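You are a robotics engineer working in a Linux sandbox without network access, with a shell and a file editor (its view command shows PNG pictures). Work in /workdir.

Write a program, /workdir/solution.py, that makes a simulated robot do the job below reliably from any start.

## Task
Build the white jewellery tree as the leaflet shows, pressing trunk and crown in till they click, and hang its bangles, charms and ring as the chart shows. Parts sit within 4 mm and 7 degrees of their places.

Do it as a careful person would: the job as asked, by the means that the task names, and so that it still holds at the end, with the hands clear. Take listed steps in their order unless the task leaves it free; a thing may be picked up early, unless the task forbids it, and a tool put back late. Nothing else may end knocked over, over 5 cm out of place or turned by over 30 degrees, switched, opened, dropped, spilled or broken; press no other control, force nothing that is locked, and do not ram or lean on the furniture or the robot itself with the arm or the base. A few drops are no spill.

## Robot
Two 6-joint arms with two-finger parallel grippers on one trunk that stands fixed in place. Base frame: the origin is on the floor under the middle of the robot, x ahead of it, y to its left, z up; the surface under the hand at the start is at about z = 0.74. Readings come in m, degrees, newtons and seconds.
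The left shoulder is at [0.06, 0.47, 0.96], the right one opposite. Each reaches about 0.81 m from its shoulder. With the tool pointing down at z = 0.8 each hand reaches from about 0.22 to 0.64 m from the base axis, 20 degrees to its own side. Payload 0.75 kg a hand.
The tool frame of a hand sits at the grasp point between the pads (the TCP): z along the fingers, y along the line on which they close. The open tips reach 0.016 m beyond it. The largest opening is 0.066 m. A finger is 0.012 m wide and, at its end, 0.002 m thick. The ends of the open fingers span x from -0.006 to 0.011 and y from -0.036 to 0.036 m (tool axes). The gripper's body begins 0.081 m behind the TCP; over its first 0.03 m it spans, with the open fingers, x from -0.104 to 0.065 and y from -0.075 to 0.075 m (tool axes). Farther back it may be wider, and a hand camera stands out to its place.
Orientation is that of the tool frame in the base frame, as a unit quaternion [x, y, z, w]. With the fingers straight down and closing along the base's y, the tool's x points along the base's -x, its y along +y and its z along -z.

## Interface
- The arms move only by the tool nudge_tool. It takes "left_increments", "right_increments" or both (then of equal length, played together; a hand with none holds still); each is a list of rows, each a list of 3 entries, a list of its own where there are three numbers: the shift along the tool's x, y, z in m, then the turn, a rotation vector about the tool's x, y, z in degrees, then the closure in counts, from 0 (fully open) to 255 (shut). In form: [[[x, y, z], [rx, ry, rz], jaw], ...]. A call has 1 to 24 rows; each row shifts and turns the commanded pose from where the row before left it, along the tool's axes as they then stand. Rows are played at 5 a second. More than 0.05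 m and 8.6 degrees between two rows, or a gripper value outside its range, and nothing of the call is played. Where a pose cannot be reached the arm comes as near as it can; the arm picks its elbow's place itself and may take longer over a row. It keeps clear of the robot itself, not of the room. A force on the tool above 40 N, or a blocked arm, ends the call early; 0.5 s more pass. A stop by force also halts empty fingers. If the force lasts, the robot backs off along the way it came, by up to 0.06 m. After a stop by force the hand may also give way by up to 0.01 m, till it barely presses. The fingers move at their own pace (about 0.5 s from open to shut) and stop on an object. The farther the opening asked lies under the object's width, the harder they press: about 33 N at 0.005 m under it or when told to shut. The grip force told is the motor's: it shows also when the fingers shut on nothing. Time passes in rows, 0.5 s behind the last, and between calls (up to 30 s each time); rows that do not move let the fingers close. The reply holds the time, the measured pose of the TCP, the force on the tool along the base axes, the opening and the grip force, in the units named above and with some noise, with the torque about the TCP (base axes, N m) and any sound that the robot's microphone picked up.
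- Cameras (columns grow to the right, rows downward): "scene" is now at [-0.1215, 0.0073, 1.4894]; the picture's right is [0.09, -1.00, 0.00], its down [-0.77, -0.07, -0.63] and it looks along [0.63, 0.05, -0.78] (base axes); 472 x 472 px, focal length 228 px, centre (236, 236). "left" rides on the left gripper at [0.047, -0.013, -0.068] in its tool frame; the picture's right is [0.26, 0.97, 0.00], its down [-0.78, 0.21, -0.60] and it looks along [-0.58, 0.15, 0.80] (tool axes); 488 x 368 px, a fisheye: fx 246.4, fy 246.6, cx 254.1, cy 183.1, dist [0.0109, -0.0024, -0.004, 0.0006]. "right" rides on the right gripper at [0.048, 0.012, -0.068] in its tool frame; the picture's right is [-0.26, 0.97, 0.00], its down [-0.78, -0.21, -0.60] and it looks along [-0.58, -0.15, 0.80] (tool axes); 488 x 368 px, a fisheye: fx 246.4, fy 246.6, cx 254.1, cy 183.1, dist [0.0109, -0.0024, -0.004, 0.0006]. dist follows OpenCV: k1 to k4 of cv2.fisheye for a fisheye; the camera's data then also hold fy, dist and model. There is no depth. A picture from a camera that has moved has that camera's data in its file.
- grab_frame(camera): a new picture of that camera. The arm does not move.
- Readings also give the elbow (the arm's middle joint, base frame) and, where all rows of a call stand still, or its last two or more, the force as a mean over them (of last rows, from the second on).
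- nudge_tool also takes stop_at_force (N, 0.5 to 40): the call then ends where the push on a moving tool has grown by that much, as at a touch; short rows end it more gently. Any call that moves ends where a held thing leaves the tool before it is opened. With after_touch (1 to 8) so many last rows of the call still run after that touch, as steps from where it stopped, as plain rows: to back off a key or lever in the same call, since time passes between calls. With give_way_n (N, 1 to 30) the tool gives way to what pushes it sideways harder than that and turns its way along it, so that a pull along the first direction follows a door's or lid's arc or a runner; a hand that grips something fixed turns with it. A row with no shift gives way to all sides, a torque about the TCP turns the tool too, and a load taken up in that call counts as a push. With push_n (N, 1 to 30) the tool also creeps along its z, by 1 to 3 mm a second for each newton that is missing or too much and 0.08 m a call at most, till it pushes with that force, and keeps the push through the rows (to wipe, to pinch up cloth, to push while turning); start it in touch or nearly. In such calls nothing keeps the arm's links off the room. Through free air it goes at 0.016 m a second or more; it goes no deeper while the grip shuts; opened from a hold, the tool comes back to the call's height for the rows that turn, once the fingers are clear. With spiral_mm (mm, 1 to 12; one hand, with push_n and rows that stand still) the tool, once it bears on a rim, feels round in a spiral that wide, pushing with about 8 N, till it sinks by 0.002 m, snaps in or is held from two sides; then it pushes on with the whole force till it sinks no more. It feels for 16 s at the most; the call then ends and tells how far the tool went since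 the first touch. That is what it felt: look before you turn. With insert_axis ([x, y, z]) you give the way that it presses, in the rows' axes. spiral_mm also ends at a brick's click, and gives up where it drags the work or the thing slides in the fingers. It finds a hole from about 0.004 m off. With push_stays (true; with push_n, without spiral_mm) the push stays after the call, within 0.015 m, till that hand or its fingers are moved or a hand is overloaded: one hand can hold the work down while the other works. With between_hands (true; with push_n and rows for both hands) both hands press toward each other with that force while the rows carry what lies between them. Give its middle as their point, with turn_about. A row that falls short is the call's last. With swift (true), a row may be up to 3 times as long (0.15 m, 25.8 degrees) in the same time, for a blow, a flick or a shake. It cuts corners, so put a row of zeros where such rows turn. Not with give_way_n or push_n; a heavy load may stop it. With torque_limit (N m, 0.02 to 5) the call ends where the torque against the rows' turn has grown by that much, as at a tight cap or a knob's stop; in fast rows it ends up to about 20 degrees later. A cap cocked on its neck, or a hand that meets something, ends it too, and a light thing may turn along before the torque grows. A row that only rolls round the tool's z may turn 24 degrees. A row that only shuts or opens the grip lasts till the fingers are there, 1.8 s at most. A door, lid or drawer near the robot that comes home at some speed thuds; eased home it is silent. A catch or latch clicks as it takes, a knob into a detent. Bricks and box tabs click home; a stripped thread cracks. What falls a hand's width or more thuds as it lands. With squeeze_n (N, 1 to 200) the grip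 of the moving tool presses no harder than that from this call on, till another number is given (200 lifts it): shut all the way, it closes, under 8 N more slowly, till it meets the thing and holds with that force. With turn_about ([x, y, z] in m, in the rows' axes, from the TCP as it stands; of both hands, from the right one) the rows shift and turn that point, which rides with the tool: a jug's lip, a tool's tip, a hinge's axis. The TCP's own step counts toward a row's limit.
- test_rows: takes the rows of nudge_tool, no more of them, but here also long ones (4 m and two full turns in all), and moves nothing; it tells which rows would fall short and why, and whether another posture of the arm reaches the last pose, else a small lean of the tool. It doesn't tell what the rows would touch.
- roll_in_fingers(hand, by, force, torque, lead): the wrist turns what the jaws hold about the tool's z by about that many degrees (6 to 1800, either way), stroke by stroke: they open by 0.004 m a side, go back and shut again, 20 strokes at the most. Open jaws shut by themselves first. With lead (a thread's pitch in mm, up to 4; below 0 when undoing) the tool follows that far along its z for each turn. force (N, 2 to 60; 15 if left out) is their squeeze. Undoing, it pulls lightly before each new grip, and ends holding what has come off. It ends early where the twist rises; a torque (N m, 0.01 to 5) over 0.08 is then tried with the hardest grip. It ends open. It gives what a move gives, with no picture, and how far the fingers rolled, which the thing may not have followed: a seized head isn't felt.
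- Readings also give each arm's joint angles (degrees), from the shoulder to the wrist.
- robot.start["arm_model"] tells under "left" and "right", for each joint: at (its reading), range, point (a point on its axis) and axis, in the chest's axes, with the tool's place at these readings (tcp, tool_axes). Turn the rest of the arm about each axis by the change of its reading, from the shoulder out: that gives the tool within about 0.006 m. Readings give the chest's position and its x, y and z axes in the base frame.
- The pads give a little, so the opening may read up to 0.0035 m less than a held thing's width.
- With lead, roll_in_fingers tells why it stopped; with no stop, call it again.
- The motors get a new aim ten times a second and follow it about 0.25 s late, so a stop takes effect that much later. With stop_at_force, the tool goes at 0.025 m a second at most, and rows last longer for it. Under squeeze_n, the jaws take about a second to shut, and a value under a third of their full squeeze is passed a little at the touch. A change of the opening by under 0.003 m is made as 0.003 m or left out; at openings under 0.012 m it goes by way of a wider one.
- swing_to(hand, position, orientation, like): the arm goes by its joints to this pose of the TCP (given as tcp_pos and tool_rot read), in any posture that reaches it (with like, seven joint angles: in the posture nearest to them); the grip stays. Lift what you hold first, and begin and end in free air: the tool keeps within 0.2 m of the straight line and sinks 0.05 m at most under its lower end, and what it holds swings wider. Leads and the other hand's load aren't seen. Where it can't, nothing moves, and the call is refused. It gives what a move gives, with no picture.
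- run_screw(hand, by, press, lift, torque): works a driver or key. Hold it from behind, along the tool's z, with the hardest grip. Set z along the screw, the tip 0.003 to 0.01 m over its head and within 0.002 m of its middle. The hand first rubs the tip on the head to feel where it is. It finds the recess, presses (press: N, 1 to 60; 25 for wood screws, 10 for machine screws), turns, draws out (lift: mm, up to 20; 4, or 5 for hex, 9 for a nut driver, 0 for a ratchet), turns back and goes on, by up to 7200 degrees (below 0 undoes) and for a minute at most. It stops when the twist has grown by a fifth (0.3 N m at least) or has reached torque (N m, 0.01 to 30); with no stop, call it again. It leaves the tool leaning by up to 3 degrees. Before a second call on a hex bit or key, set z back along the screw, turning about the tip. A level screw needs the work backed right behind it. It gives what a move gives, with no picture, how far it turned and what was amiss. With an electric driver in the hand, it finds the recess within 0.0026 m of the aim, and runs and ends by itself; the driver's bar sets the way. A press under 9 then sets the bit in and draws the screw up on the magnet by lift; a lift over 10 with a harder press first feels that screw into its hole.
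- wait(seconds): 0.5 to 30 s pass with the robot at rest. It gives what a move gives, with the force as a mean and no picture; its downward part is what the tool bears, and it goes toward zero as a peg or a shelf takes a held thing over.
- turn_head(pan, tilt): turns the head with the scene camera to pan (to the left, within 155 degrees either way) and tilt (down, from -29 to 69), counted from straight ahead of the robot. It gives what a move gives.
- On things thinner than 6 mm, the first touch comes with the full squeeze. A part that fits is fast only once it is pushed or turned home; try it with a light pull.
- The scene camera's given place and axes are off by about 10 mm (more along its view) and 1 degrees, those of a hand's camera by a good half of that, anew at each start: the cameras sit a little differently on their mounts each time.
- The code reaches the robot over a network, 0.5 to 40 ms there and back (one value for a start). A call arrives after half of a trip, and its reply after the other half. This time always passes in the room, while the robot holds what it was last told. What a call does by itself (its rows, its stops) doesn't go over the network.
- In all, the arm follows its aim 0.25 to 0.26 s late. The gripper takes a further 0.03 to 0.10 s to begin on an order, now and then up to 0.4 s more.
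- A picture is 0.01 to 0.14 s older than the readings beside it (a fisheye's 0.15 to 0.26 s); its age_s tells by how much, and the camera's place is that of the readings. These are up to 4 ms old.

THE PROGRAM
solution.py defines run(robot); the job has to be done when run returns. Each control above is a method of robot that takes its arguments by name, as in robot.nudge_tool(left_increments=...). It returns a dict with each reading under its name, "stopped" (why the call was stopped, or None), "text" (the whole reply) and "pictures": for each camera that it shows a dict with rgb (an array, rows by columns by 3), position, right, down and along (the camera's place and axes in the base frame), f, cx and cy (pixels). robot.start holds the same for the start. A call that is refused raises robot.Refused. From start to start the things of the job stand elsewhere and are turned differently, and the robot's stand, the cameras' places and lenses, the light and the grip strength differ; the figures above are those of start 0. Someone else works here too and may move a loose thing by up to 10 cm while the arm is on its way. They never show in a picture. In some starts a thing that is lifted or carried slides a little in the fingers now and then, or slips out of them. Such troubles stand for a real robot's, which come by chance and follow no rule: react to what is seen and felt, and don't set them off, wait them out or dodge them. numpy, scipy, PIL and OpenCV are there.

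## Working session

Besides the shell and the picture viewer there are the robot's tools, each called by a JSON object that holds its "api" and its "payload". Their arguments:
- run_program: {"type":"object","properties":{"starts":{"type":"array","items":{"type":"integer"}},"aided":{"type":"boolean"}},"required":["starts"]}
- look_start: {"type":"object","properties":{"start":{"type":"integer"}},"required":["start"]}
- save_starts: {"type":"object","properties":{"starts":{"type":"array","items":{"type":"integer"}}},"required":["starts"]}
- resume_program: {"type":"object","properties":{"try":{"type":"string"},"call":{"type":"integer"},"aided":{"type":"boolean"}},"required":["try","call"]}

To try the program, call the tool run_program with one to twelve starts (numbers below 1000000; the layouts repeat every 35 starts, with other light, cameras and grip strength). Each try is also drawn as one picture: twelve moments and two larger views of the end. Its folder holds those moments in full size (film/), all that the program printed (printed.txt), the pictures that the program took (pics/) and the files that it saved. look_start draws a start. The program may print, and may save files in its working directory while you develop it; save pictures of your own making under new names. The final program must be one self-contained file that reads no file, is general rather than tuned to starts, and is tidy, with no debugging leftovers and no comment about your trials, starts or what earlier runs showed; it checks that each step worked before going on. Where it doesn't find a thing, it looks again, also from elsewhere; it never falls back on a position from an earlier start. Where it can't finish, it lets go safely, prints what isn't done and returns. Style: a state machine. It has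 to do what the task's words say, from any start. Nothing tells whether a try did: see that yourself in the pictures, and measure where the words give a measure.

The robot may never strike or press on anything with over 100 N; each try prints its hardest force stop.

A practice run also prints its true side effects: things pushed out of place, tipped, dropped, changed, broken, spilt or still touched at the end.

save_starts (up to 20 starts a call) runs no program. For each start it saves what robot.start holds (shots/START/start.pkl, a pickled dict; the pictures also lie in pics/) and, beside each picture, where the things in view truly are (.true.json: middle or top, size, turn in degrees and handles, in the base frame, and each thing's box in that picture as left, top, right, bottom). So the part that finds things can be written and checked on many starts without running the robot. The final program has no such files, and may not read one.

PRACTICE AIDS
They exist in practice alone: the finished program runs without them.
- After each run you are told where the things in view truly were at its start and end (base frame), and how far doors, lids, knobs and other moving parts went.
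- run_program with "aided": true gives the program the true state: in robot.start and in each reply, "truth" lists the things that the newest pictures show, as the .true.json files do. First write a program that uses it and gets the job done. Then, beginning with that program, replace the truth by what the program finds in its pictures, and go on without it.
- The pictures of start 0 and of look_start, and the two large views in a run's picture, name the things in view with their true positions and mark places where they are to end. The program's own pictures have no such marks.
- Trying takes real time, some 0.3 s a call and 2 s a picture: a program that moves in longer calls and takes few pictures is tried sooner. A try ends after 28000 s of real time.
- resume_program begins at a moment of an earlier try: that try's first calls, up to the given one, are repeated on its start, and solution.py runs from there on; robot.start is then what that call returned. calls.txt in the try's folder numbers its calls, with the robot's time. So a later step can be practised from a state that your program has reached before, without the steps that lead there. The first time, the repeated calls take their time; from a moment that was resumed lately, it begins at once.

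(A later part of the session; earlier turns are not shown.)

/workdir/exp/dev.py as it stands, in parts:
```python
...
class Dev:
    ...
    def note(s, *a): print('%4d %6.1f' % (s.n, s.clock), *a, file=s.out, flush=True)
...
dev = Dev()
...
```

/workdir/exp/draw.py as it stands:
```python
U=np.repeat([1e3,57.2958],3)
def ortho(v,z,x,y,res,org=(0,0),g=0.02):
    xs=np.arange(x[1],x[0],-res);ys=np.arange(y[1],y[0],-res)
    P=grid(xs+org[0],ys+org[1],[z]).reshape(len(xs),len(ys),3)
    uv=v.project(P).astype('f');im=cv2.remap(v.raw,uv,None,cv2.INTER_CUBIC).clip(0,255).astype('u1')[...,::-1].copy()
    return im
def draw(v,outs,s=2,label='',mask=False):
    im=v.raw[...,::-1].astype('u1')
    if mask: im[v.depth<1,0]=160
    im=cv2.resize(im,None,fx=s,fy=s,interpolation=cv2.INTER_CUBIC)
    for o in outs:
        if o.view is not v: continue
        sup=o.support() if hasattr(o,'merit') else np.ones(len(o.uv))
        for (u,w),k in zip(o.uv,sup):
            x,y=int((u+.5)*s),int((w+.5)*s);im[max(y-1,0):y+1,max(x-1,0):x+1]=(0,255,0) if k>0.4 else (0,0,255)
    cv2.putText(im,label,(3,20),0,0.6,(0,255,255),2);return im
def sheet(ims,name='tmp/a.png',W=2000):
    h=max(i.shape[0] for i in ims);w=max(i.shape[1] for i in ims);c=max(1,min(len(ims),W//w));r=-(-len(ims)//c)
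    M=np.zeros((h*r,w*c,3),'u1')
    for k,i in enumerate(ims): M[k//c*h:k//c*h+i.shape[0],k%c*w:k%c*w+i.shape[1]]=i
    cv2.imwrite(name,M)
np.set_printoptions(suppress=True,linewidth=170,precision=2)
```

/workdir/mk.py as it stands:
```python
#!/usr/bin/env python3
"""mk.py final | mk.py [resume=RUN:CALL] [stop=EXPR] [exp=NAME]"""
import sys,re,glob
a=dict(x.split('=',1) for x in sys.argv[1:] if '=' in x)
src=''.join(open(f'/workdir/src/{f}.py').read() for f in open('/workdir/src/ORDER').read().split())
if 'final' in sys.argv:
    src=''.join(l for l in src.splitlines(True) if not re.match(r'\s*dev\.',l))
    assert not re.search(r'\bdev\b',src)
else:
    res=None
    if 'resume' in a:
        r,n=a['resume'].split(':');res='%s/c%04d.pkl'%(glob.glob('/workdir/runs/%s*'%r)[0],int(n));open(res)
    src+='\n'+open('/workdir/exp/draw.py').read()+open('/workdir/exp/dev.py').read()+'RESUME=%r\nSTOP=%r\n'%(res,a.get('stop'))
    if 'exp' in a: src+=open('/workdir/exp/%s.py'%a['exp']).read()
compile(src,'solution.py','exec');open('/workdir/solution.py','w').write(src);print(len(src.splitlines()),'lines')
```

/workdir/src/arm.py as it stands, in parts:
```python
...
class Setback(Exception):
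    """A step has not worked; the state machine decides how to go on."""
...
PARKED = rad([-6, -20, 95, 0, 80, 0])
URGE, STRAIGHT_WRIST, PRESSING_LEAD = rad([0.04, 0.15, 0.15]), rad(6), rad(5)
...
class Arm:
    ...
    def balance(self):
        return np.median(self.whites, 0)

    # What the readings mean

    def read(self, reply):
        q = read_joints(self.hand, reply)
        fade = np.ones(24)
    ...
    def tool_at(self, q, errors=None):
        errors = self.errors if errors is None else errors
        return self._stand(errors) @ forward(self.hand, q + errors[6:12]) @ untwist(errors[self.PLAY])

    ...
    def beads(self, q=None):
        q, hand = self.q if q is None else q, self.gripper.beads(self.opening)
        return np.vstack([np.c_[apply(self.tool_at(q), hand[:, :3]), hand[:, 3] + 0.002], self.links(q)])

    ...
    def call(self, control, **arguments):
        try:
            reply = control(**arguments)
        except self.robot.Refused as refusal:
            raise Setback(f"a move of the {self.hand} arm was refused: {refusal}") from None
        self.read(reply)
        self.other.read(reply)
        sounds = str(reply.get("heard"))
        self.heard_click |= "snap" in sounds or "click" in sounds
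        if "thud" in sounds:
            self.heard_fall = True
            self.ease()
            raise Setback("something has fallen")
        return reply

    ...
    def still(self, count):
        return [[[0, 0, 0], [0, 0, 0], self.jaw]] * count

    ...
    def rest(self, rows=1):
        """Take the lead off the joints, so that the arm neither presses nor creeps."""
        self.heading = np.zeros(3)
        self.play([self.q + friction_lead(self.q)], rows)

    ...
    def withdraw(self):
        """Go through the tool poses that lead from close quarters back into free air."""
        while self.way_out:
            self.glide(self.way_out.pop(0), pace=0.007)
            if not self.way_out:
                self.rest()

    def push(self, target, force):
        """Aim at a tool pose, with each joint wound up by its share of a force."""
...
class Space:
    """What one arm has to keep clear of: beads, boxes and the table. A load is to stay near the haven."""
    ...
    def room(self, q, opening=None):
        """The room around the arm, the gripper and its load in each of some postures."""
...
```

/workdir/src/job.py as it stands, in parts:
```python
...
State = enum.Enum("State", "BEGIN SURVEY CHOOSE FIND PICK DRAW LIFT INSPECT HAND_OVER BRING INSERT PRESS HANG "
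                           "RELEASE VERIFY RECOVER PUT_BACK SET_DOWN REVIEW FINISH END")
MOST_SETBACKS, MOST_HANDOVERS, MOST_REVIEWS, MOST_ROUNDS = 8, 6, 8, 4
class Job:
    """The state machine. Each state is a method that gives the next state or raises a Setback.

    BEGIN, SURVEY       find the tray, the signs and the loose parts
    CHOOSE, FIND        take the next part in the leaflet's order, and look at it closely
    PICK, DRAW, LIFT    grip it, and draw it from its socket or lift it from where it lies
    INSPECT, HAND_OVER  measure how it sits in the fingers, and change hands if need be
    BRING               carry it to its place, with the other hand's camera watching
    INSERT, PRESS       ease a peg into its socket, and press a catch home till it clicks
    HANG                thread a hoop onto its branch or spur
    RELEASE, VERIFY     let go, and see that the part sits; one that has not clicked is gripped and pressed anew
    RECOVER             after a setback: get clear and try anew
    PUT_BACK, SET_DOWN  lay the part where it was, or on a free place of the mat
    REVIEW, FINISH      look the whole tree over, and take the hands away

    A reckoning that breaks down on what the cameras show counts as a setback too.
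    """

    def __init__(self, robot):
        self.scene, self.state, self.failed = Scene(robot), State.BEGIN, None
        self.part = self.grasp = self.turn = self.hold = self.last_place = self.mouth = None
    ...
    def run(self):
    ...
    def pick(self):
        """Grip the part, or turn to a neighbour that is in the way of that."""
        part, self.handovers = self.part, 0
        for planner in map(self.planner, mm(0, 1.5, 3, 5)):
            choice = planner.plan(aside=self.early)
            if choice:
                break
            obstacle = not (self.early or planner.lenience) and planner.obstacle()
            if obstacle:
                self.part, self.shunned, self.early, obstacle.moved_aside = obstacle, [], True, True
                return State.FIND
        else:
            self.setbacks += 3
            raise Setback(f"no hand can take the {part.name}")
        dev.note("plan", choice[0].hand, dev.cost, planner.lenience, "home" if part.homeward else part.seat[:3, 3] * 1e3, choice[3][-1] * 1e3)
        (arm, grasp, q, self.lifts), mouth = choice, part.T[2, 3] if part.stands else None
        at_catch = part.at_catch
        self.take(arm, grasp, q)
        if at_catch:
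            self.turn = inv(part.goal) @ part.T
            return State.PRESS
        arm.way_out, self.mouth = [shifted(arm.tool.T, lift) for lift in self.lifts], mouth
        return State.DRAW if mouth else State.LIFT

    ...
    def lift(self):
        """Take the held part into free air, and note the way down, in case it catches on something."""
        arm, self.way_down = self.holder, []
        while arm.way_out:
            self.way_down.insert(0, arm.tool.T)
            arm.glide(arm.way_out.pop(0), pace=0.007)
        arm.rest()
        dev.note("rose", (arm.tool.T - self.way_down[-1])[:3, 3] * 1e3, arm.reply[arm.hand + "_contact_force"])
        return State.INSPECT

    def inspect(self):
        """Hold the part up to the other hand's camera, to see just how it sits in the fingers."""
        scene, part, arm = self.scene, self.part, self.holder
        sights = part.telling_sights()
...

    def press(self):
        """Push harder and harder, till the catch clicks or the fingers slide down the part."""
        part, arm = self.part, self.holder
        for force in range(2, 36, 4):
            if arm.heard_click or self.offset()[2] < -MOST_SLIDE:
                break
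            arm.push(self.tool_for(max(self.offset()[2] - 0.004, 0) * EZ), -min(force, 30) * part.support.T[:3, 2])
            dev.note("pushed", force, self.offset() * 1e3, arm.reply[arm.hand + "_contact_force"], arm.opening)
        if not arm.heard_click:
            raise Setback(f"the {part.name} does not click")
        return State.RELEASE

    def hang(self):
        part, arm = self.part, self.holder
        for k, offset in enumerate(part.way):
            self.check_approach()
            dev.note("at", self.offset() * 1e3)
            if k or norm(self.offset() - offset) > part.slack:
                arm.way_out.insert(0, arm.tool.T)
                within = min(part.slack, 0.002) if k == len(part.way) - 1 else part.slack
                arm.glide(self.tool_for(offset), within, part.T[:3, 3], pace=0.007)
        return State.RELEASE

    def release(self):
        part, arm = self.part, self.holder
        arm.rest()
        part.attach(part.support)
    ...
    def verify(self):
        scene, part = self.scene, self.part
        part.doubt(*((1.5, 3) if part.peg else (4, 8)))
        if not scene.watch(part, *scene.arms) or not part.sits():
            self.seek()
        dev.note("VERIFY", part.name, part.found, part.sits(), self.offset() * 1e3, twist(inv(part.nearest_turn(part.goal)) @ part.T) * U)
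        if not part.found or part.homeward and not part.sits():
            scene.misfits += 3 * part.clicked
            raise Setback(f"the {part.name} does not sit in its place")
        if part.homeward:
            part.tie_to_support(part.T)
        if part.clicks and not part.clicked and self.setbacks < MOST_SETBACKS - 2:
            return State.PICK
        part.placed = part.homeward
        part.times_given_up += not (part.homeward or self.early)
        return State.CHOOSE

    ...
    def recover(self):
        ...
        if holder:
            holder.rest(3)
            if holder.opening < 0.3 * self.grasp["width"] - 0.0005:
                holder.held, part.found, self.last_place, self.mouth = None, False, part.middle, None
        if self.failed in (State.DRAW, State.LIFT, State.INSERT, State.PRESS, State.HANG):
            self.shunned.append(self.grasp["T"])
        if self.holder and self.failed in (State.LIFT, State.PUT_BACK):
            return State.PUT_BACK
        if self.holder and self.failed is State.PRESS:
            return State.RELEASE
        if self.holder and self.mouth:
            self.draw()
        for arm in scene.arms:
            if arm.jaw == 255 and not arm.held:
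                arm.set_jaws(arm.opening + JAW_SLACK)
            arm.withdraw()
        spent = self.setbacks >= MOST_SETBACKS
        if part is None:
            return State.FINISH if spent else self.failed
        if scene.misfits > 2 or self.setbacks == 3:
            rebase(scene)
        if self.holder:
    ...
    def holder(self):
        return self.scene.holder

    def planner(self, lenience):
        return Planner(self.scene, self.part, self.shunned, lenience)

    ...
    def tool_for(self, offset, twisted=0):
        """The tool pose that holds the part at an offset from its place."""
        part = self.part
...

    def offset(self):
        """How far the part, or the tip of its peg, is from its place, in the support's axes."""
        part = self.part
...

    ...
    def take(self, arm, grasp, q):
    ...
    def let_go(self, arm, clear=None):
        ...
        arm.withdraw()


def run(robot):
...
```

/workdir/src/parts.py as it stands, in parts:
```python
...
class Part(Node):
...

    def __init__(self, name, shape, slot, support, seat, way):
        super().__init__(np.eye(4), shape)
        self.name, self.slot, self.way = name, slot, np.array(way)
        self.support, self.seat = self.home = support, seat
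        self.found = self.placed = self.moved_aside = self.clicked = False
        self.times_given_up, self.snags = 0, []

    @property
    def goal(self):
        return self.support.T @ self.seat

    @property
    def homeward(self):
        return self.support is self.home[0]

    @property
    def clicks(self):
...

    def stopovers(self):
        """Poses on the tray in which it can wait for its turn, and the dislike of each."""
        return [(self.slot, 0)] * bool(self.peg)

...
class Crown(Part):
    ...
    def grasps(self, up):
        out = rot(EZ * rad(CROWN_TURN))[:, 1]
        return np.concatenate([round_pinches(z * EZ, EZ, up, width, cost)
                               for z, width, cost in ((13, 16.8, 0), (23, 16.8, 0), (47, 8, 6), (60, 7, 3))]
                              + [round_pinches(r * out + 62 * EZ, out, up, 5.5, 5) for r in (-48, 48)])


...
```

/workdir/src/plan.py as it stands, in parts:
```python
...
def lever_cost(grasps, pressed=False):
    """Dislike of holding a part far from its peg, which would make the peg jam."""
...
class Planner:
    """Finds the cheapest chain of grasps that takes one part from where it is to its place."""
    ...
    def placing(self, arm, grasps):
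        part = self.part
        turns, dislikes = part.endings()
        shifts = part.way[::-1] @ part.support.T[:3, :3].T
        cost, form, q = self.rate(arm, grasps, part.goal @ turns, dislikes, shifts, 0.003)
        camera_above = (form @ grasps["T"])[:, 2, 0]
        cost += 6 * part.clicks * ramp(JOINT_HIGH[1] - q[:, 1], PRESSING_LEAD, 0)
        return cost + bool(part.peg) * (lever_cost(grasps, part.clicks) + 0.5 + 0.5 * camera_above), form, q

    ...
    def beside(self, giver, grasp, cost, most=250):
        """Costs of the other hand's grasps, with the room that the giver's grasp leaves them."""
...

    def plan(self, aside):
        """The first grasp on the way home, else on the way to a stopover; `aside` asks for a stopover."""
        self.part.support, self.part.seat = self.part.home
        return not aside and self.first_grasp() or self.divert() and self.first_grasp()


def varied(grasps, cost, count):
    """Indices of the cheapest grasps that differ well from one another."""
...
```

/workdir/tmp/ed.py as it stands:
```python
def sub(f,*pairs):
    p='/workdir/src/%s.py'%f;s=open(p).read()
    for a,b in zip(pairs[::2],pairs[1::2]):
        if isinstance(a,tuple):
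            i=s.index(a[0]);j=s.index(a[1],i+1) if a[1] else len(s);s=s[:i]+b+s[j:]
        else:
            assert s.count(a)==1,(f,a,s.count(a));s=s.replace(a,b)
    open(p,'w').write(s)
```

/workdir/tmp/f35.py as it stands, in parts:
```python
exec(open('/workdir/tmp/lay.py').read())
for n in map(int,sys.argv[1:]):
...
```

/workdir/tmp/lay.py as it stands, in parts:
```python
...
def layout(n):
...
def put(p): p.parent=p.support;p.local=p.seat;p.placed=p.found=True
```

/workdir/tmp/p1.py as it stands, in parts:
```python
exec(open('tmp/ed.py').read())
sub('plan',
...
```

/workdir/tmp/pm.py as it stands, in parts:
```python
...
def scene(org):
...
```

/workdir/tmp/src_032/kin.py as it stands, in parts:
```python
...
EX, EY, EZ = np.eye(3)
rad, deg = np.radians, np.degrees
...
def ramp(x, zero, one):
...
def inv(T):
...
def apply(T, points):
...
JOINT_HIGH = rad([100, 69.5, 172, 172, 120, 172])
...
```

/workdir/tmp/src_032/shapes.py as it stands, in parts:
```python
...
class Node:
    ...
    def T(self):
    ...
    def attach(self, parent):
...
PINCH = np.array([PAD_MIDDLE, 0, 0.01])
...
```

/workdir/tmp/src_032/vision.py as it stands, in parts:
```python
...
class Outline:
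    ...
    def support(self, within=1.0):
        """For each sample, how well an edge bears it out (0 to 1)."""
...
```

```bash
cd /workdir; export OMP_NUM_THREADS=1 OPENBLAS_NUM_THREADS=1; cp tmp/src_032/plan.py src/plan.py; cat > tmp/e.py <<'E'
exec(open('tmp/ed.py').read())
sub('parts',
('''    @property
    def at_catch''','''    def stopovers'''),'',
"(47, 8, 6), ","")
sub('plan',
'''        camera_above = (form @ grasps["T"])[:, 2, 0]
''','''        camera_above = (form @ grasps["T"])[:, 2, 0]
        cost += 6 * part.clicks * ramp(JOINT_HIGH[1] - q[:, 1], PRESSING_LEAD, 0)
''',
'''    def plan(self, aside):''','''    def both_grasps(self):
        """For each arm a grasp and the joints with which both can press the part where it stands, if there are any."""
        arms, least, choice = self.scene.arms, np.inf, []
        costs, joints, _ = zip(*map(self.picking, arms))
        left, right = costs + self.grasps["cost"] + lever_cost(self.grasps, pressed=True)
        for k in varied(self.grasps, left, 20):
            total = left[k] + self.beside(arms[0], self.grasps[k], right)
            if total.min() < least:
                least = total.min()
                choice = [(arm, self.grasps[i], q[i]) for arm, q, i in zip(arms, joints, (k, total.argmin()))]
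                dev.cost = round(float(least), 1)
        return choice

    def plan(self, aside):''')
sub('job',
('''        at_catch = part.at_catch''','''        arm.way_out, self.mouth = [shifted'''),'''        self.take(arm, grasp, q)
''',
("    def press(self):","    def hang(self):"),'''    def press(self):
        """Push harder and harder with the hands that grip the part, till it clicks or the fingers slide down it."""
        part = self.part
        grips = {arm: inv(self.holder.tool.T) @ arm.tool.T for arm in self.scene.arms if arm.shut}
        for force, arm in itertools.product(range(2, 36, 4), grips):
            height = self.offset()[2]
            if self.holder.heard_click or height < -0.01:
                break
            arm.push(self.tool_for(max(height - 0.004, 0) * EZ) @ grips[arm],
                     -min(force, 30) / len(grips) * part.support.T[:3, 2])
            dev.note("pushed", force, self.offset() * 1e3, arm.reply[arm.hand + "_contact_force"], arm.opening)
        if not self.holder.heard_click:
            raise Setback(f"the {part.name} does not click")
        return State.RELEASE

    def regrip(self):
        """Take the part with both hands where it stands, for a catch that is too stiff for the grip of one."""
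        grasps = self.planner(0.001).both_grasps() or self.planner(0.003).both_grasps()
        if not grasps:
            raise Setback(f"there is no room for both hands on the {self.part.name}")
        for arm, grasp, q in grasps:
            self.take(arm, grasp, q)
        self.turn = inv(self.part.goal) @ self.part.T
        return State.PRESS

''',
'''        arm.rest()
        part.attach(part.support)
''','''        arm.rest()
        if arm.other.shut:
            arm.other.rest()
            self.let_go(arm.other)
        arm.other.withdraw()
        part.attach(part.support)
''',
'''MOST_SETBACKS - 2:
            return State.PICK''','''MOST_SETBACKS - 2:
            return State.REGRIP''',
"if self.holder and self.failed is State.PRESS:","if self.holder and self.failed in (State.PRESS, State.REGRIP):",
"if arm.jaw == 255 and not arm.held:","if arm.shut and not arm.held:",
'''    RELEASE, VERIFY     let go, and see that the part sits; one that has not clicked is gripped and pressed anew
''','''    RELEASE, VERIFY     let go, and see that the part sits
    REGRIP              take a part that has not clicked with both hands, to press it again
''',
"RELEASE VERIFY RECOVER","RELEASE VERIFY REGRIP RECOVER")
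sub('arm',
'''        return np.median(self.whites, 0)
''','''        return np.median(self.whites, 0)

    @property
    def shut(self):
        return self.jaw == 255
''',
'''        self.heard_click |= "snap" in sounds or "click" in sounds
''','''        if "snap" in sounds or "click" in sounds:
            self.heard_click = self.other.heard_click = True
''')
E
python3 tmp/e.py; cat > tmp/s1.py <<'E'
exec(open('tmp/lay.py').read())
seen=set()
for n in map(int,sys.argv[1:]):
    try: sc=layout(n)
    except Exception as e: print(n,repr(e)); continue
    key=tuple((sc.foot.T[:2,3]*1e2).round())
    if key in seen: continue
    seen.add(key); print('layout',n,(sc.foot.T[:3,3]*1e3).round())
    for p in sc.parts[:4]:
        put(p); p.placed=False
        t=time.time(); ch=Planner(sc,p,(),0.001).both_grasps(); tag=''
        if not ch: ch=Planner(sc,p,(),0.003).both_grasps(); tag='len'
        s=' '+p.name+' '+tag
        if ch:
            for arm,g,q in ch: arm.q=q; arm.opening=g['width']; arm.tool.local=arm.tool_at(q); s+=' %s z%s q2 %.0f'%((apply(g['T'],PINCH)*1e3).round(),g['T'][:3,2].round(1),deg(q[1]))
            a=sc.arms[1]; s+=' cost %s room %.0f'%(dev.cost,Space(a,a.other.beads(),[]).room(a.q[None])[0]*1e3)
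            for arm in sc.arms: arm.q=PARKED.copy(); arm.opening=0.066; arm.tool.local=arm.tool_at(arm.q)
        print(s,'%.0fs'%(time.time()-t))
        put(p)
E
python3 tmp/s1.py $(seq 0 34)
```

```text
layout 0 [460.  50. 773.]
 long trunk  [ 0. -2. 12.] z[ 0.2 -0.7 -0.7] q2 42 [-0.  2. 81.] z[-0.1  0.9 -0.5] q2 53 cost 4.1 room 8 4s
 medium trunk  [-1. -2. 66.] z[-0.5 -0.9 -0.1] q2 57 [ 1.  2. 31.] z[ 0.5  0.8 -0.3] q2 40 cost 4.2 room 12 4s
 short trunk  [ 1. -2. 26.] z[ 0.3 -1.  -0. ] q2 32 [ 2.  0. 51.] z[ 0.8  0.2 -0.6] q2 40 cost 4.1 room 8 3s
 crown  [-1. -2. 60.] z[-0.5 -0.9 -0. ] q2 49 [ 1.  2. 23.] z[ 0.5  0.9 -0. ] q2 30 cost 6.1 room 17 3s
layout 1 [510.   0. 773.]
 long trunk  [ 0. -2. 12.] z[ 0.2 -0.7 -0.7] q2 53 [-0.  2. 81.] z[-0.1  0.8 -0.6] q2 55 cost 4.1 room 8 3s
 medium trunk  [-0. -2. 68.] z[-0.1 -0.9 -0.5] q2 50 [ 1.  2. 31.] z[ 0.5  0.8 -0.3] q2 40 cost 3.9 room 12 3s
 short trunk  [ 1. -2. 27.] z[ 0.2 -0.9  0.3] q2 49 [ 2.  0. 51.] z[ 0.8  0.1 -0.6] q2 39 cost 4.2 room 9 3s
 crown  [-1. -2. 23.] z[-0.3 -1.  -0. ] q2 54 [ 1.  2. 60.] z[ 0.5  0.9 -0. ] q2 27 cost 6.1 room 15 3s
layout 2 [560.   0. 773.]
 long trunk  [ 0. -2. 80.] z[ 0.  -0.9 -0.5] q2 62 [ 2.  1. 13.] z[ 0.8  0.2 -0.5] q2 59 cost 5.9 room 15 3s
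 medium trunk  [ 2. -1. 65.] z[ 0.8 -0.2 -0.5] q2 44 [ 1.  2. 31.] z[ 0.3  1.  -0. ] q2 56 cost 4.5 room 10 3s
 short trunk  [ 1. -2. 27.] z[ 0.2 -0.9  0.3] q2 56 [ 2.  1. 53.] z[ 0.9  0.2 -0.4] q2 41 cost 4.3 room 9 2s
 crown  [ 0. -2. 23.] z[ 0. -1. -0.] q2 52 [ 1.  2. 60.] z[ 0.5  0.9 -0. ] q2 33 cost 6.2 room 15 3s
layout 3 [560.  50. 773.]
 long trunk  [ 0. -2. 79.] z[ 0.  -0.7 -0.7] q2 56 [-1. -1. 15.] z[ 0.7  0.4 -0.5] q2 62 cost 7.0 room 12 3s
 medium trunk  [ 0. -2. 67.] z[ 0.  -0.9 -0.5] q2 47 [ 1.  2. 31.] z[ 0.5  0.8 -0.3] q2 52 cost 4.1 room 11 3s
 short trunk  [ 1. -2. 27.] z[ 0.2 -0.9  0.3] q2 52 [ 2.  1. 53.] z[ 0.8  0.3 -0.4] q2 46 cost 4.6 room 9 3s
 crown  [ 0. -2. 23.] z[ 0. -1. -0.] q2 47 [ 1.  2. 60.] z[ 0.5  0.9 -0. ] q2 40 cost 6.2 room 15 3s
layout 6 [510.  50. 773.]
 long trunk  [ 0. -2. 12.] z[ 0.2 -0.7 -0.7] q2 48 [ 0.  2. 81.] z[ 0.   0.9 -0.5] q2 57 cost 4.6 room 8 3s
 medium trunk  [-1. -2. 65.] z[-0.2 -0.8 -0.5] q2 49 [ 1.  2. 31.] z[ 0.5  0.8 -0.3] q2 45 cost 3.9 room 11 3s
 short trunk  [ 1. -2. 26.] z[ 0.3 -1.  -0. ] q2 38 [ 2.  1. 50.] z[ 0.8  0.2 -0.5] q2 45 cost 4.8 room 7 3s
 crown  [-1. -2. 23.] z[-0.3 -1.  -0. ] q2 48 [ 1.  2. 61.] z[0.5 0.8 0.3] q2 38 cost 6.1 room 14 3s
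layout 8 [610.  50. 773.]
 long trunk  [ 1. -2. 35.] z[ 0.2 -0.8 -0.5] q2 62 [-1. -1. 87.] z[ 0.4  0.7 -0.5] q2 63 cost 9.8 room 13 2s
 medium trunk  [ 2. -1. 66.] z[ 0.7 -0.3 -0.6] q2 42 [ 1.  2. 31.] z[ 0.5  0.9 -0. ] q2 64 cost 4.2 room 11 2s
 short trunk  [ 1. -2. 27.] z[ 0.5 -0.8  0.3] q2 53 [ 2.  1. 50.] z[ 0.8  0.5 -0.3] q2 51 cost 6.0 room 7 2s
 crown  [ 1. -2. 23.] z[ 0.3 -1.  -0. ] q2 47 [ 1.  2. 60.] z[ 0.5  0.9 -0. ] q2 49 cost 6.3 room 13 2s
layout 12 [ 460. -100.  773.]
 long trunk  [ 1. -2. 35.] z[ 0.2 -0.8 -0.5] q2 56 [-1.  2. 80.] z[-0.2  0.8 -0.5] q2 43 cost 4.1 room 10 4s
 medium trunk  [ 0. -2. 67.] z[ 0.1 -0.8 -0.6] q2 50 [ 1.  2. 31.] z[ 0.5  0.8 -0.3] q2 28 cost 4.1 room 11 3s
 short trunk  [ 1. -2. 50.] z[ 0.2 -0.8 -0.5] q2 40 [-1.  2. 13.] z[-0.2  0.9 -0.3] q2 37 cost 4.2 room 11 3s
 crown  [ 0. -2. 23.] z[ 0. -1. -0.] q2 46 [ 1.  2. 60.] z[ 0.5  0.9 -0. ] q2 11 cost 6.1 room 15 3s
layout 13 [560. -50. 773.]
 long trunk  [ 1. -2. 35.] z[ 0.2 -0.8 -0.5] q2 65 [ 0.  2. 83.] z[ 0.   0.9 -0.4] q2 54 cost 6.4 room 8 2s
 medium trunk  [ 2. -1. 65.] z[ 0.7 -0.4 -0.5] q2 48 [ 1.  2. 31.] z[ 0.3  1.  -0. ] q2 52 cost 4.5 room 10 3s
 short trunk  [ 1. -2. 27.] z[ 0.5 -0.8  0.3] q2 55 [ 2.  1. 49.] z[ 0.6  0.4 -0.7] q2 33 cost 4.7 room 9 2s
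 crown  [ 1. -2. 23.] z[ 0.3 -1.  -0. ] q2 49 [ 1.  2. 59.] z[ 0.4  0.7 -0.5] q2 27 cost 6.1 room 17 2s
layout 15 [610. -50. 773.]
 long trunk  [-1.  1. 37.] z[ 0.4 -0.7 -0.5] q2 68 [ 1.  2. 79.] z[ 0.4  0.6 -0.7] q2 53 cost 9.2 room 9 2s
 medium trunk  [ 2. -1. 64.] z[ 0.9 -0.4 -0.3] q2 58 [ 1.  2. 14.] z[ 0.3  1.  -0. ] q2 62 cost 5.5 room 19 2s
 short trunk  [ 1. -2. 14.] z[ 0.5 -0.9 -0. ] q2 58 [ 2.  1. 52.] z[ 0.8  0.2 -0.6] q2 40 cost 5.7 room 16 2s
 crown  [ 1. -2. 23.] z[ 0.5 -0.9 -0. ] q2 51 [ 1.  2. 59.] z[ 0.4  0.7 -0.5] q2 37 cost 6.2 room 13 2s
layout 24 [ 560. -100.  773.]
 long trunk  [ 1. -2. 35.] z[ 0.4 -0.7 -0.5] q2 68 [ 0.  2. 83.] z[ 0.1  0.9 -0.5] q2 49 cost 7.0 room 12 3s
 medium trunk  [ 2. -1. 63.] z[ 0.8 -0.5 -0.3] q2 57 [ 1.  2. 14.] z[ 0.3  1.  -0. ] q2 52 cost 4.5 room 25 3s
 short trunk  [ 1. -2. 26.] z[ 0.5 -0.9 -0. ] q2 56 [ 1.  1. 49.] z[ 0.4  0.2 -0.9] q2 35 cost 4.8 room 9 2s
 crown  [ 1. -2. 23.] z[ 0.5 -0.9 -0. ] q2 51 [ 1.  2. 59.] z[ 0.4  0.7 -0.5] q2 22 cost 6.2 room 16 2s
layout 34 [ 510. -100.  773.]
 long trunk  [ 1. -2. 80.] z[ 0.2 -0.8 -0.5] q2 58 [-1.  2. 35.] z[-0.2  0.8 -0.5] q2 56 cost 4.3 room 10 4s
 medium trunk  [ 2. -1. 63.] z[ 0.8 -0.5 -0.3] q2 51 [ 1.  2. 14.] z[ 0.3  1.  -0. ] q2 46 cost 4.6 room 20 3s
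 short trunk  [ 1. -2. 50.] z[ 0.4 -0.7 -0.5] q2 45 [-1.  2. 14.] z[-0.3  1.  -0. ] q2 51 cost 4.3 room 14 3s
 crown  [ 1. -2. 23.] z[ 0.3 -1.  -0. ] q2 47 [ 1.  2. 59.] z[ 0.4  0.7 -0.5] q2 14 cost 6.1 room 17 3s
```

```bash
cd /workdir; cat > exp/weak.py <<'E'
def experiment(job):
    old = Job.press
    def squeeze(a, n): a.call(a.robot.nudge_tool, **{a.hand + '_increments': a.still(3)}, squeeze_n=n)
    def press(self):
        arms = [a for a in self.scene.arms if a.shut]
        for a in arms: squeeze(a, 11 if len(arms) == 1 else 26)
        try: return old(self)
        finally:
            for a in arms: a.rest()
            for a in arms: squeeze(a, 200)
    Job.press = press
    Job.run(job)
E
./mk.py exp=weak "stop=job.scene.parts[3].placed or sum(p.times_given_up for p in job.scene.parts)>1 or dev.clock>1800"; df -h . | tail -1
```

```text
3193 lines
/dev/vda        252G   28G   54G  35% /
```

{"api": "run_program", "payload": {"starts": [107,117,140,113,120,129,146,153]}}

```text
start 107: the program ran to its end; ended at 943 s after 546 calls; force stops 0; side effects: none; picture: runs/033_start107/film.png
truly, at the start (base frame, m): long bough middle [0.391, 0.281, 0.789], turned 90.0 degrees; purple resin bangle middle [0.625, -0.215, 0.783], turned 0.0 degrees; long bough middle [0.438, 0.281, 0.789], turned 90.0 degrees; teal resin bangle middle [0.625, -0.267, 0.783], turned 0.0 degrees; medium bough middle [0.485, 0.272, 0.789], turned 90.0 degrees; red resin bangle middle [0.625, -0.319, 0.783], turned 0.0 degrees; medium bough middle [0.532, 0.272, 0.789], turned 90.0 degrees; yellow resin bangle middle [0.533, -0.215, 0.783], turned 0.0 degrees; short bough middle [0.578, 0.263, 0.79], turned 90.0 degrees; blue resin bangle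 middle [0.533, -0.267, 0.783], turned 0.0 degrees; short bough middle [0.625, 0.263, 0.79], turned 90.0 degrees; orange resin bangle middle [0.533, -0.319, 0.783], turned 0.0 degrees; heart hoop charm middle [0.443, -0.3, 0.781], turned 0.0 degrees; square hoop charm middle [0.443, -0.345, 0.781], turned 0.0 degrees; ring spur middle [0.649, -0.073, 0.781], turned 179.0 degrees; green resin ring middle [0.51, -0.13, 0.756], turned -7.0 degrees
truly, at the end (base frame, m): long bough middle [0.39, 0.28, 0.789], turned 90.0 degrees; purple resin bangle middle [0.625, -0.216, 0.784], turned 0.0 degrees; long bough middle [0.437, 0.28, 0.789], turned 90.0 degrees; teal resin bangle middle [0.625, -0.268, 0.784], turned 0.0 degrees; medium bough middle [0.485, 0.271, 0.789], turned 90.0 degrees; red resin bangle middle [0.625, -0.32, 0.784], turned 0.0 degrees; medium bough middle [0.531, 0.271, 0.789], turned 90.0 degrees; yellow resin bangle middle [0.533, -0.216, 0.784], turned 0.0 degrees; short bough middle [0.577, 0.262, 0.79], turned 90.0 degrees; blue resin bangle middle [0.533, -0.268, 0.784], turned 0.0 degrees; short bough middle [0.624, 0.262, 0.79], turned 90.0 degrees; orange resin bangle middle [0.533, -0.32, 0.784], turned 0.0 degrees; heart hoop charm middle [0.443, -0.301, 0.781], turned 0.0 degrees; square hoop charm middle [0.443, -0.346, 0.781], turned 0.0 degrees; ring spur middle [0.39, -0.087, 0.782], turned -93.0 degrees; green resin ring middle [0.51, -0.131, 0.756], turned -7.0 degrees
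press: the long trunk does not click
press: the short trunk does not click
press: the crown does not click

start 117: the program ran to its end; ended at 792 s after 495 calls; force stops 1, the hardest at 47 N; side effects: none; picture: runs/033_start117/film.png
truly, at the start (base frame, m): long bough middle [0.291, 0.181, 0.789], turned 90.0 degrees; purple resin bangle middle [0.525, -0.315, 0.783], turned 0.0 degrees; long bough middle [0.338, 0.181, 0.789], turned 90.0 degrees; teal resin bangle middle [0.525, -0.367, 0.783], turned 0.0 degrees; medium bough middle [0.385, 0.172, 0.789], turned 90.0 degrees; red resin bangle middle [0.525, -0.419, 0.783], turned 0.0 degrees; medium bough middle [0.432, 0.172, 0.789], turned 90.0 degrees; yellow resin bangle middle [0.433, -0.315, 0.783], turned 0.0 degrees; short bough middle [0.478, 0.163, 0.79], turned 90.0 degrees; blue resin bangle middle [0.433, -0.367, 0.783], turned 0.0 degrees; short bough middle [0.525, 0.163, 0.79], turned 90.0 degrees; orange resin bangle middle [0.433, -0.419, 0.783], turned 0.0 degrees; heart hoop charm middle [0.343, -0.4, 0.781], turned 0.0 degrees; square hoop charm middle [0.343, -0.445, 0.781], turned 0.0 degrees; ring spur middle [0.54, -0.001, 0.781], turned 171.0 degrees; green resin ring middle [0.538, -0.514, 0.745], turned 104.0 degrees
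truly, at the end (base frame, m): long bough middle [0.291, 0.181, 0.789], turned 90.0 degrees; purple resin bangle middle [0.525, -0.315, 0.784], turned 0.0 degrees; long bough middle [0.338, 0.181, 0.789], turned 90.0 degrees; teal resin bangle middle [0.525, -0.367, 0.784], turned 0.0 degrees; medium bough middle [0.385, 0.172, 0.789], turned 90.0 degrees; red resin bangle middle [0.525, -0.419, 0.784], turned 0.0 degrees; medium bough middle [0.432, 0.172, 0.789], turned 90.0 degrees; yellow resin bangle middle [0.433, -0.315, 0.784], turned 0.0 degrees; short bough middle [0.478, 0.163, 0.79], turned 90.0 degrees; blue resin bangle middle [0.433, -0.367, 0.784], turned 0.0 degrees; short bough middle [0.525, 0.163, 0.79], turned 90.0 degrees; orange resin bangle middle [0.433, -0.419, 0.784], turned 0.0 degrees; heart hoop charm middle [0.343, -0.4, 0.781], turned 0.0 degrees; square hoop charm middle [0.343, -0.445, 0.781], turned 0.0 degrees; long trunk piece middle [0.461, -0.1, 0.81], turned 90.0 degrees; medium trunk piece middle [0.461, -0.1, 0.893], turned -91.0 degrees
press: stopped in row 2 (right hand): the force on the tool passed its limit at 47 N (the readings are from after the stop); the commanded pose is now the measured one
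press: the medium trunk does not click
press: the short trunk does not click
press: the crown does not click

start 140: the program ran to its end; ended at 598 s after 366 calls; force stops 0; side effects: none; picture: runs/033_start140/film.png
truly, at the start (base frame, m): long bough middle [0.291, 0.331, 0.789], turned 90.0 degrees; purple resin bangle middle [0.525, -0.165, 0.783], turned 0.0 degrees; long bough middle [0.338, 0.331, 0.789], turned 90.0 degrees; teal resin bangle middle [0.525, -0.217, 0.783], turned 0.0 degrees; medium bough middle [0.385, 0.322, 0.789], turned 90.0 degrees; red resin bangle middle [0.525, -0.269, 0.783], turned 0.0 degrees; medium bough middle [0.432, 0.322, 0.789], turned 90.0 degrees; yellow resin bangle middle [0.433, -0.165, 0.783], turned 0.0 degrees; short bough middle [0.478, 0.313, 0.79], turned 90.0 degrees; blue resin bangle middle [0.433, -0.217, 0.783], turned 0.0 degrees; short bough middle [0.525, 0.313, 0.79], turned 90.0 degrees; orange resin bangle middle [0.433, -0.269, 0.783], turned 0.0 degrees; heart hoop charm middle [0.343, -0.25, 0.781], turned 0.0 degrees; square hoop charm middle [0.343, -0.295, 0.781], turned 0.0 degrees; ring spur middle [0.356, -0.014, 0.781], turned 59.0 degrees; green resin ring middle [0.453, -0.118, 0.756], turned 67.0 degrees
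truly, at the end (base frame, m): long bough middle [0.291, 0.331, 0.789], turned 90.0 degrees; purple resin bangle middle [0.525, -0.165, 0.783], turned 0.0 degrees; long bough middle [0.338, 0.331, 0.789], turned 90.0 degrees; teal resin bangle middle [0.525, -0.217, 0.783], turned 0.0 degrees; medium bough middle [0.385, 0.322, 0.789], turned 90.0 degrees; red resin bangle middle [0.525, -0.269, 0.783], turned 0.0 degrees; medium bough middle [0.432, 0.322, 0.789], turned 90.0 degrees; yellow resin bangle middle [0.433, -0.165, 0.783], turned 0.0 degrees; short bough middle [0.478, 0.313, 0.79], turned 90.0 degrees; blue resin bangle middle [0.433, -0.217, 0.783], turned 0.0 degrees; short bough middle [0.525, 0.313, 0.79], turned 90.0 degrees; orange resin bangle middle [0.433, -0.269, 0.783], turned 0.0 degrees; heart hoop charm middle [0.343, -0.25, 0.781], turned 0.0 degrees; square hoop charm middle [0.343, -0.295, 0.781], turned 0.0 degrees; ring spur middle [0.302, 0.003, 0.76], turned 166.0 degrees; green resin ring middle [0.345, 0.018, 0.756], turned -47.0 degrees

start 113: the program ran to its end; ended at 762 s after 476 calls; force stops 0; side effects: none; picture: runs/033_start113/film.png
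truly, at the start (base frame, m): long bough middle [0.441, 0.331, 0.789], turned 90.0 degrees; purple resin bangle middle [0.675, -0.165, 0.783], turned 0.0 degrees; long bough middle [0.488, 0.331, 0.789], turned 90.0 degrees; teal resin bangle middle [0.675, -0.217, 0.783], turned 0.0 degrees; medium bough middle [0.535, 0.322, 0.789], turned 90.0 degrees; red resin bangle middle [0.675, -0.269, 0.783], turned 0.0 degrees; medium bough middle [0.582, 0.322, 0.789], turned 90.0 degrees; yellow resin bangle middle [0.583, -0.165, 0.783], turned 0.0 degrees; short bough middle [0.628, 0.313, 0.79], turned 90.0 degrees; blue resin bangle middle [0.583, -0.217, 0.783], turned 0.0 degrees; short bough middle [0.675, 0.313, 0.79], turned 90.0 degrees; orange resin bangle middle [0.583, -0.269, 0.783], turned 0.0 degrees; heart hoop charm middle [0.493, -0.25, 0.781], turned 0.0 degrees; square hoop charm middle [0.493, -0.295, 0.781], turned 0.0 degrees; ring spur middle [0.64, 0.2, 0.781], turned -170.0 degrees; green resin ring middle [0.366, -0.155, 0.745], turned 134.0 degrees
truly, at the end (base frame, m): long bough middle [0.441, 0.331, 0.789], turned 90.0 degrees; purple resin bangle middle [0.675, -0.165, 0.783], turned 0.0 degrees; long bough middle [0.488, 0.331, 0.789], turned 90.0 degrees; teal resin bangle middle [0.675, -0.217, 0.783], turned 0.0 degrees; red resin bangle middle [0.675, -0.269, 0.783], turned 0.0 degrees; medium bough middle [0.582, 0.322, 0.789], turned 90.0 degrees; yellow resin bangle middle [0.583, -0.165, 0.783], turned 0.0 degrees; short bough middle [0.628, 0.313, 0.79], turned 90.0 degrees; blue resin bangle middle [0.583, -0.217, 0.783], turned 0.0 degrees; short bough middle [0.675, 0.313, 0.79], turned 90.0 degrees; orange resin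 bangle middle [0.583, -0.269, 0.783], turned 0.0 degrees; ring spur middle [0.64, 0.2, 0.781], turned -170.0 degrees; long trunk piece middle [0.609, 0.05, 0.81], turned -90.0 degrees; medium trunk piece middle [0.609, 0.05, 0.893], turned 89.0 degrees; short trunk piece middle [0.609, 0.05, 0.96], turned 89.0 degrees; tree crown middle [0.609, 0.05, 1.048], turned -90.0 degrees
press: the long trunk does not click
insert: the medium trunk does not go in

start 120: the program ran to its end; ended at 648 s after 423 calls; force stops 0; side effects: none; picture: runs/033_start120/film.png
truly, at the start (base frame, m): long bough middle [0.441, 0.231, 0.789], turned 90.0 degrees; purple resin bangle middle [0.675, -0.265, 0.783], turned 0.0 degrees; long bough middle [0.488, 0.231, 0.789], turned 90.0 degrees; teal resin bangle middle [0.675, -0.317, 0.783], turned 0.0 degrees; medium bough middle [0.535, 0.222, 0.789], turned 90.0 degrees; red resin bangle middle [0.675, -0.369, 0.783], turned 0.0 degrees; medium bough middle [0.582, 0.222, 0.789], turned 90.0 degrees; yellow resin bangle middle [0.583, -0.265, 0.783], turned 0.0 degrees; short bough middle [0.628, 0.213, 0.79], turned 90.0 degrees; blue resin bangle middle [0.583, -0.317, 0.783], turned 0.0 degrees; short bough middle [0.675, 0.213, 0.79], turned 90.0 degrees; orange resin bangle middle [0.583, -0.369, 0.783], turned 0.0 degrees; ring spur middle [0.365, 0.095, 0.77], turned -85.0 degrees; green resin ring middle [0.366, -0.332, 0.745], turned 8.0 degrees; long trunk piece middle [0.462, 0.111, 0.762], turned 77.0 degrees; medium trunk piece middle [0.394, -0.036, 0.763], turned 107.0 degrees
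truly, at the end (base frame, m): long bough middle [0.441, 0.231, 0.789], turned 90.0 degrees; purple resin bangle middle [0.675, -0.265, 0.783], turned 0.0 degrees; long bough middle [0.488, 0.231, 0.789], turned 90.0 degrees; teal resin bangle middle [0.675, -0.317, 0.783], turned 0.0 degrees; medium bough middle [0.535, 0.222, 0.789], turned 90.0 degrees; red resin bangle middle [0.675, -0.369, 0.783], turned 0.0 degrees; medium bough middle [0.582, 0.222, 0.789], turned 90.0 degrees; yellow resin bangle middle [0.583, -0.265, 0.783], turned 0.0 degrees; short bough middle [0.628, 0.213, 0.79], turned 90.0 degrees; blue resin bangle middle [0.583, -0.317, 0.783], turned 0.0 degrees; short bough middle [0.675, 0.213, 0.79], turned 90.0 degrees; orange resin bangle middle [0.583, -0.369, 0.783], turned 0.0 degrees; ring spur middle [0.365, 0.095, 0.77], turned -85.0 degrees; long trunk piece middle [0.61, -0.05, 0.81], turned -89.0 degrees; medium trunk piece middle [0.61, -0.05, 0.893], turned 91.0 degrees; short trunk piece middle [0.61, -0.05, 0.96], turned 91.0 degrees
insert: the short trunk does not go in
press: the crown does not click

start 129: the program ran to its end; ended at 529 s after 310 calls; force stops 0; side effects: none; picture: runs/033_start129/film.png
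truly, at the start (base frame, m): long bough middle [0.391, 0.181, 0.789], turned 90.0 degrees; purple resin bangle middle [0.625, -0.315, 0.783], turned 0.0 degrees; long bough middle [0.438, 0.181, 0.789], turned 90.0 degrees; teal resin bangle middle [0.625, -0.367, 0.783], turned 0.0 degrees; medium bough middle [0.485, 0.172, 0.789], turned 90.0 degrees; red resin bangle middle [0.625, -0.419, 0.783], turned 0.0 degrees; medium bough middle [0.532, 0.172, 0.789], turned 90.0 degrees; yellow resin bangle middle [0.533, -0.315, 0.783], turned 0.0 degrees; short bough middle [0.578, 0.163, 0.79], turned 90.0 degrees; blue resin bangle middle [0.533, -0.367, 0.783], turned 0.0 degrees; short bough middle [0.625, 0.163, 0.79], turned 90.0 degrees; orange resin bangle middle [0.533, -0.419, 0.783], turned 0.0 degrees; heart hoop charm middle [0.443, -0.4, 0.781], turned 0.0 degrees; square hoop charm middle [0.443, -0.445, 0.781], turned 0.0 degrees; ring spur middle [0.528, 0.053, 0.781], turned 88.0 degrees; green resin ring middle [0.443, -0.178, 0.756], turned 175.0 degrees
truly, at the end (base frame, m): long bough middle [0.391, 0.181, 0.789], turned 90.0 degrees; purple resin bangle middle [0.625, -0.315, 0.783], turned 0.0 degrees; long bough middle [0.438, 0.181, 0.789], turned 90.0 degrees; teal resin bangle middle [0.625, -0.367, 0.783], turned 0.0 degrees; medium bough middle [0.485, 0.172, 0.789], turned 90.0 degrees; red resin bangle middle [0.625, -0.419, 0.783], turned 0.0 degrees; medium bough middle [0.532, 0.172, 0.789], turned 90.0 degrees; yellow resin bangle middle [0.533, -0.315, 0.783], turned 0.0 degrees; short bough middle [0.578, 0.163, 0.79], turned 90.0 degrees; blue resin bangle middle [0.533, -0.367, 0.783], turned 0.0 degrees; short bough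 middle [0.625, 0.163, 0.79], turned 90.0 degrees; orange resin bangle middle [0.533, -0.419, 0.783], turned 0.0 degrees; heart hoop charm middle [0.443, -0.4, 0.781], turned 0.0 degrees; square hoop charm middle [0.443, -0.445, 0.781], turned 0.0 degrees; ring spur middle [0.528, 0.053, 0.781], turned 88.0 degrees; long trunk piece middle [0.561, -0.099, 0.81], turned -90.0 degrees

start 146: the program ran to its end; ended at 475 s after 313 calls; force stops 0; side effects: none; picture: runs/033_start146/film.png
truly, at the start (base frame, m): long bough middle [0.341, 0.331, 0.789], turned 90.0 degrees; purple resin bangle middle [0.575, -0.165, 0.783], turned 0.0 degrees; long bough middle [0.388, 0.331, 0.789], turned 90.0 degrees; teal resin bangle middle [0.575, -0.217, 0.783], turned 0.0 degrees; medium bough middle [0.435, 0.322, 0.789], turned 90.0 degrees; red resin bangle middle [0.575, -0.269, 0.783], turned 0.0 degrees; medium bough middle [0.482, 0.322, 0.789], turned 90.0 degrees; yellow resin bangle middle [0.483, -0.165, 0.783], turned 0.0 degrees; short bough middle [0.528, 0.313, 0.79], turned 90.0 degrees; blue resin bangle middle [0.483, -0.217, 0.783], turned 0.0 degrees; short bough middle [0.575, 0.313, 0.79], turned 90.0 degrees; orange resin bangle middle [0.483, -0.269, 0.783], turned 0.0 degrees; heart hoop charm middle [0.393, -0.25, 0.781], turned 0.0 degrees; square hoop charm middle [0.393, -0.295, 0.781], turned 0.0 degrees; ring spur middle [0.405, 0.214, 0.781], turned 129.0 degrees; green resin ring middle [0.371, -0.368, 0.745], turned -152.0 degrees
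truly, at the end (base frame, m): long bough middle [0.341, 0.331, 0.789], turned 90.0 degrees; purple resin bangle middle [0.575, -0.165, 0.783], turned 0.0 degrees; long bough middle [0.388, 0.331, 0.789], turned 90.0 degrees; teal resin bangle middle [0.575, -0.217, 0.783], turned 0.0 degrees; medium bough middle [0.435, 0.322, 0.789], turned 90.0 degrees; red resin bangle middle [0.575, -0.269, 0.783], turned 0.0 degrees; medium bough middle [0.482, 0.322, 0.789], turned 90.0 degrees; yellow resin bangle middle [0.483, -0.165, 0.783], turned 0.0 degrees; short bough middle [0.528, 0.313, 0.79], turned 90.0 degrees; blue resin bangle middle [0.483, -0.217, 0.783], turned 0.0 degrees; short bough middle [0.575, 0.313, 0.79], turned 90.0 degrees; orange resin bangle middle [0.483, -0.269, 0.783], turned 0.0 degrees; heart hoop charm middle [0.393, -0.25, 0.781], turned 0.0 degrees; square hoop charm middle [0.393, -0.295, 0.781], turned 0.0 degrees; ring spur middle [0.405, 0.214, 0.781], turned 129.0 degrees; green resin ring middle [0.371, -0.368, 0.745], turned -152.0 degrees
press: the long trunk does not click

start 153: the program ran to its end; ended at 656 s after 446 calls; force stops 0; side effects: none; picture: runs/033_start153/film.png
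truly, at the start (base frame, m): long bough middle [0.391, 0.231, 0.789], turned 90.0 degrees; purple resin bangle middle [0.625, -0.265, 0.783], turned 0.0 degrees; long bough middle [0.438, 0.231, 0.789], turned 90.0 degrees; teal resin bangle middle [0.625, -0.317, 0.783], turned 0.0 degrees; medium bough middle [0.485, 0.222, 0.789], turned 90.0 degrees; red resin bangle middle [0.625, -0.369, 0.783], turned 0.0 degrees; medium bough middle [0.532, 0.222, 0.789], turned 90.0 degrees; yellow resin bangle middle [0.533, -0.265, 0.783], turned 0.0 degrees; short bough middle [0.578, 0.213, 0.79], turned 90.0 degrees; blue resin bangle middle [0.533, -0.317, 0.783], turned 0.0 degrees; short bough middle [0.625, 0.213, 0.79], turned 90.0 degrees; orange resin bangle middle [0.533, -0.369, 0.783], turned 0.0 degrees; heart hoop charm middle [0.443, -0.35, 0.781], turned 0.0 degrees; square hoop charm middle [0.443, -0.395, 0.781], turned 0.0 degrees; ring spur middle [0.683, 0.151, 0.77], turned 174.0 degrees; green resin ring middle [0.632, -0.149, 0.756], turned -97.0 degrees
truly, at the end (base frame, m): long bough middle [0.391, 0.231, 0.789], turned 90.0 degrees; purple resin bangle middle [0.625, -0.265, 0.783], turned 0.0 degrees; long bough middle [0.438, 0.231, 0.789], turned 90.0 degrees; teal resin bangle middle [0.625, -0.317, 0.783], turned 0.0 degrees; medium bough middle [0.485, 0.222, 0.789], turned 90.0 degrees; red resin bangle middle [0.625, -0.369, 0.783], turned 0.0 degrees; medium bough middle [0.532, 0.222, 0.789], turned 90.0 degrees; yellow resin bangle middle [0.533, -0.265, 0.783], turned 0.0 degrees; short bough middle [0.578, 0.212, 0.79], turned 90.0 degrees; blue resin bangle middle [0.533, -0.317, 0.783], turned 0.0 degrees; short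 bough middle [0.625, 0.212, 0.79], turned 90.0 degrees; orange resin bangle middle [0.533, -0.369, 0.783], turned 0.0 degrees; heart hoop charm middle [0.442, -0.35, 0.781], turned 0.0 degrees; square hoop charm middle [0.443, -0.395, 0.781], turned 0.0 degrees; long trunk piece middle [0.56, -0.051, 0.81], turned -90.0 degrees; medium trunk piece middle [0.56, -0.051, 0.893], turned -89.0 degrees
press: the medium trunk does not click
press: the short trunk does not click
```

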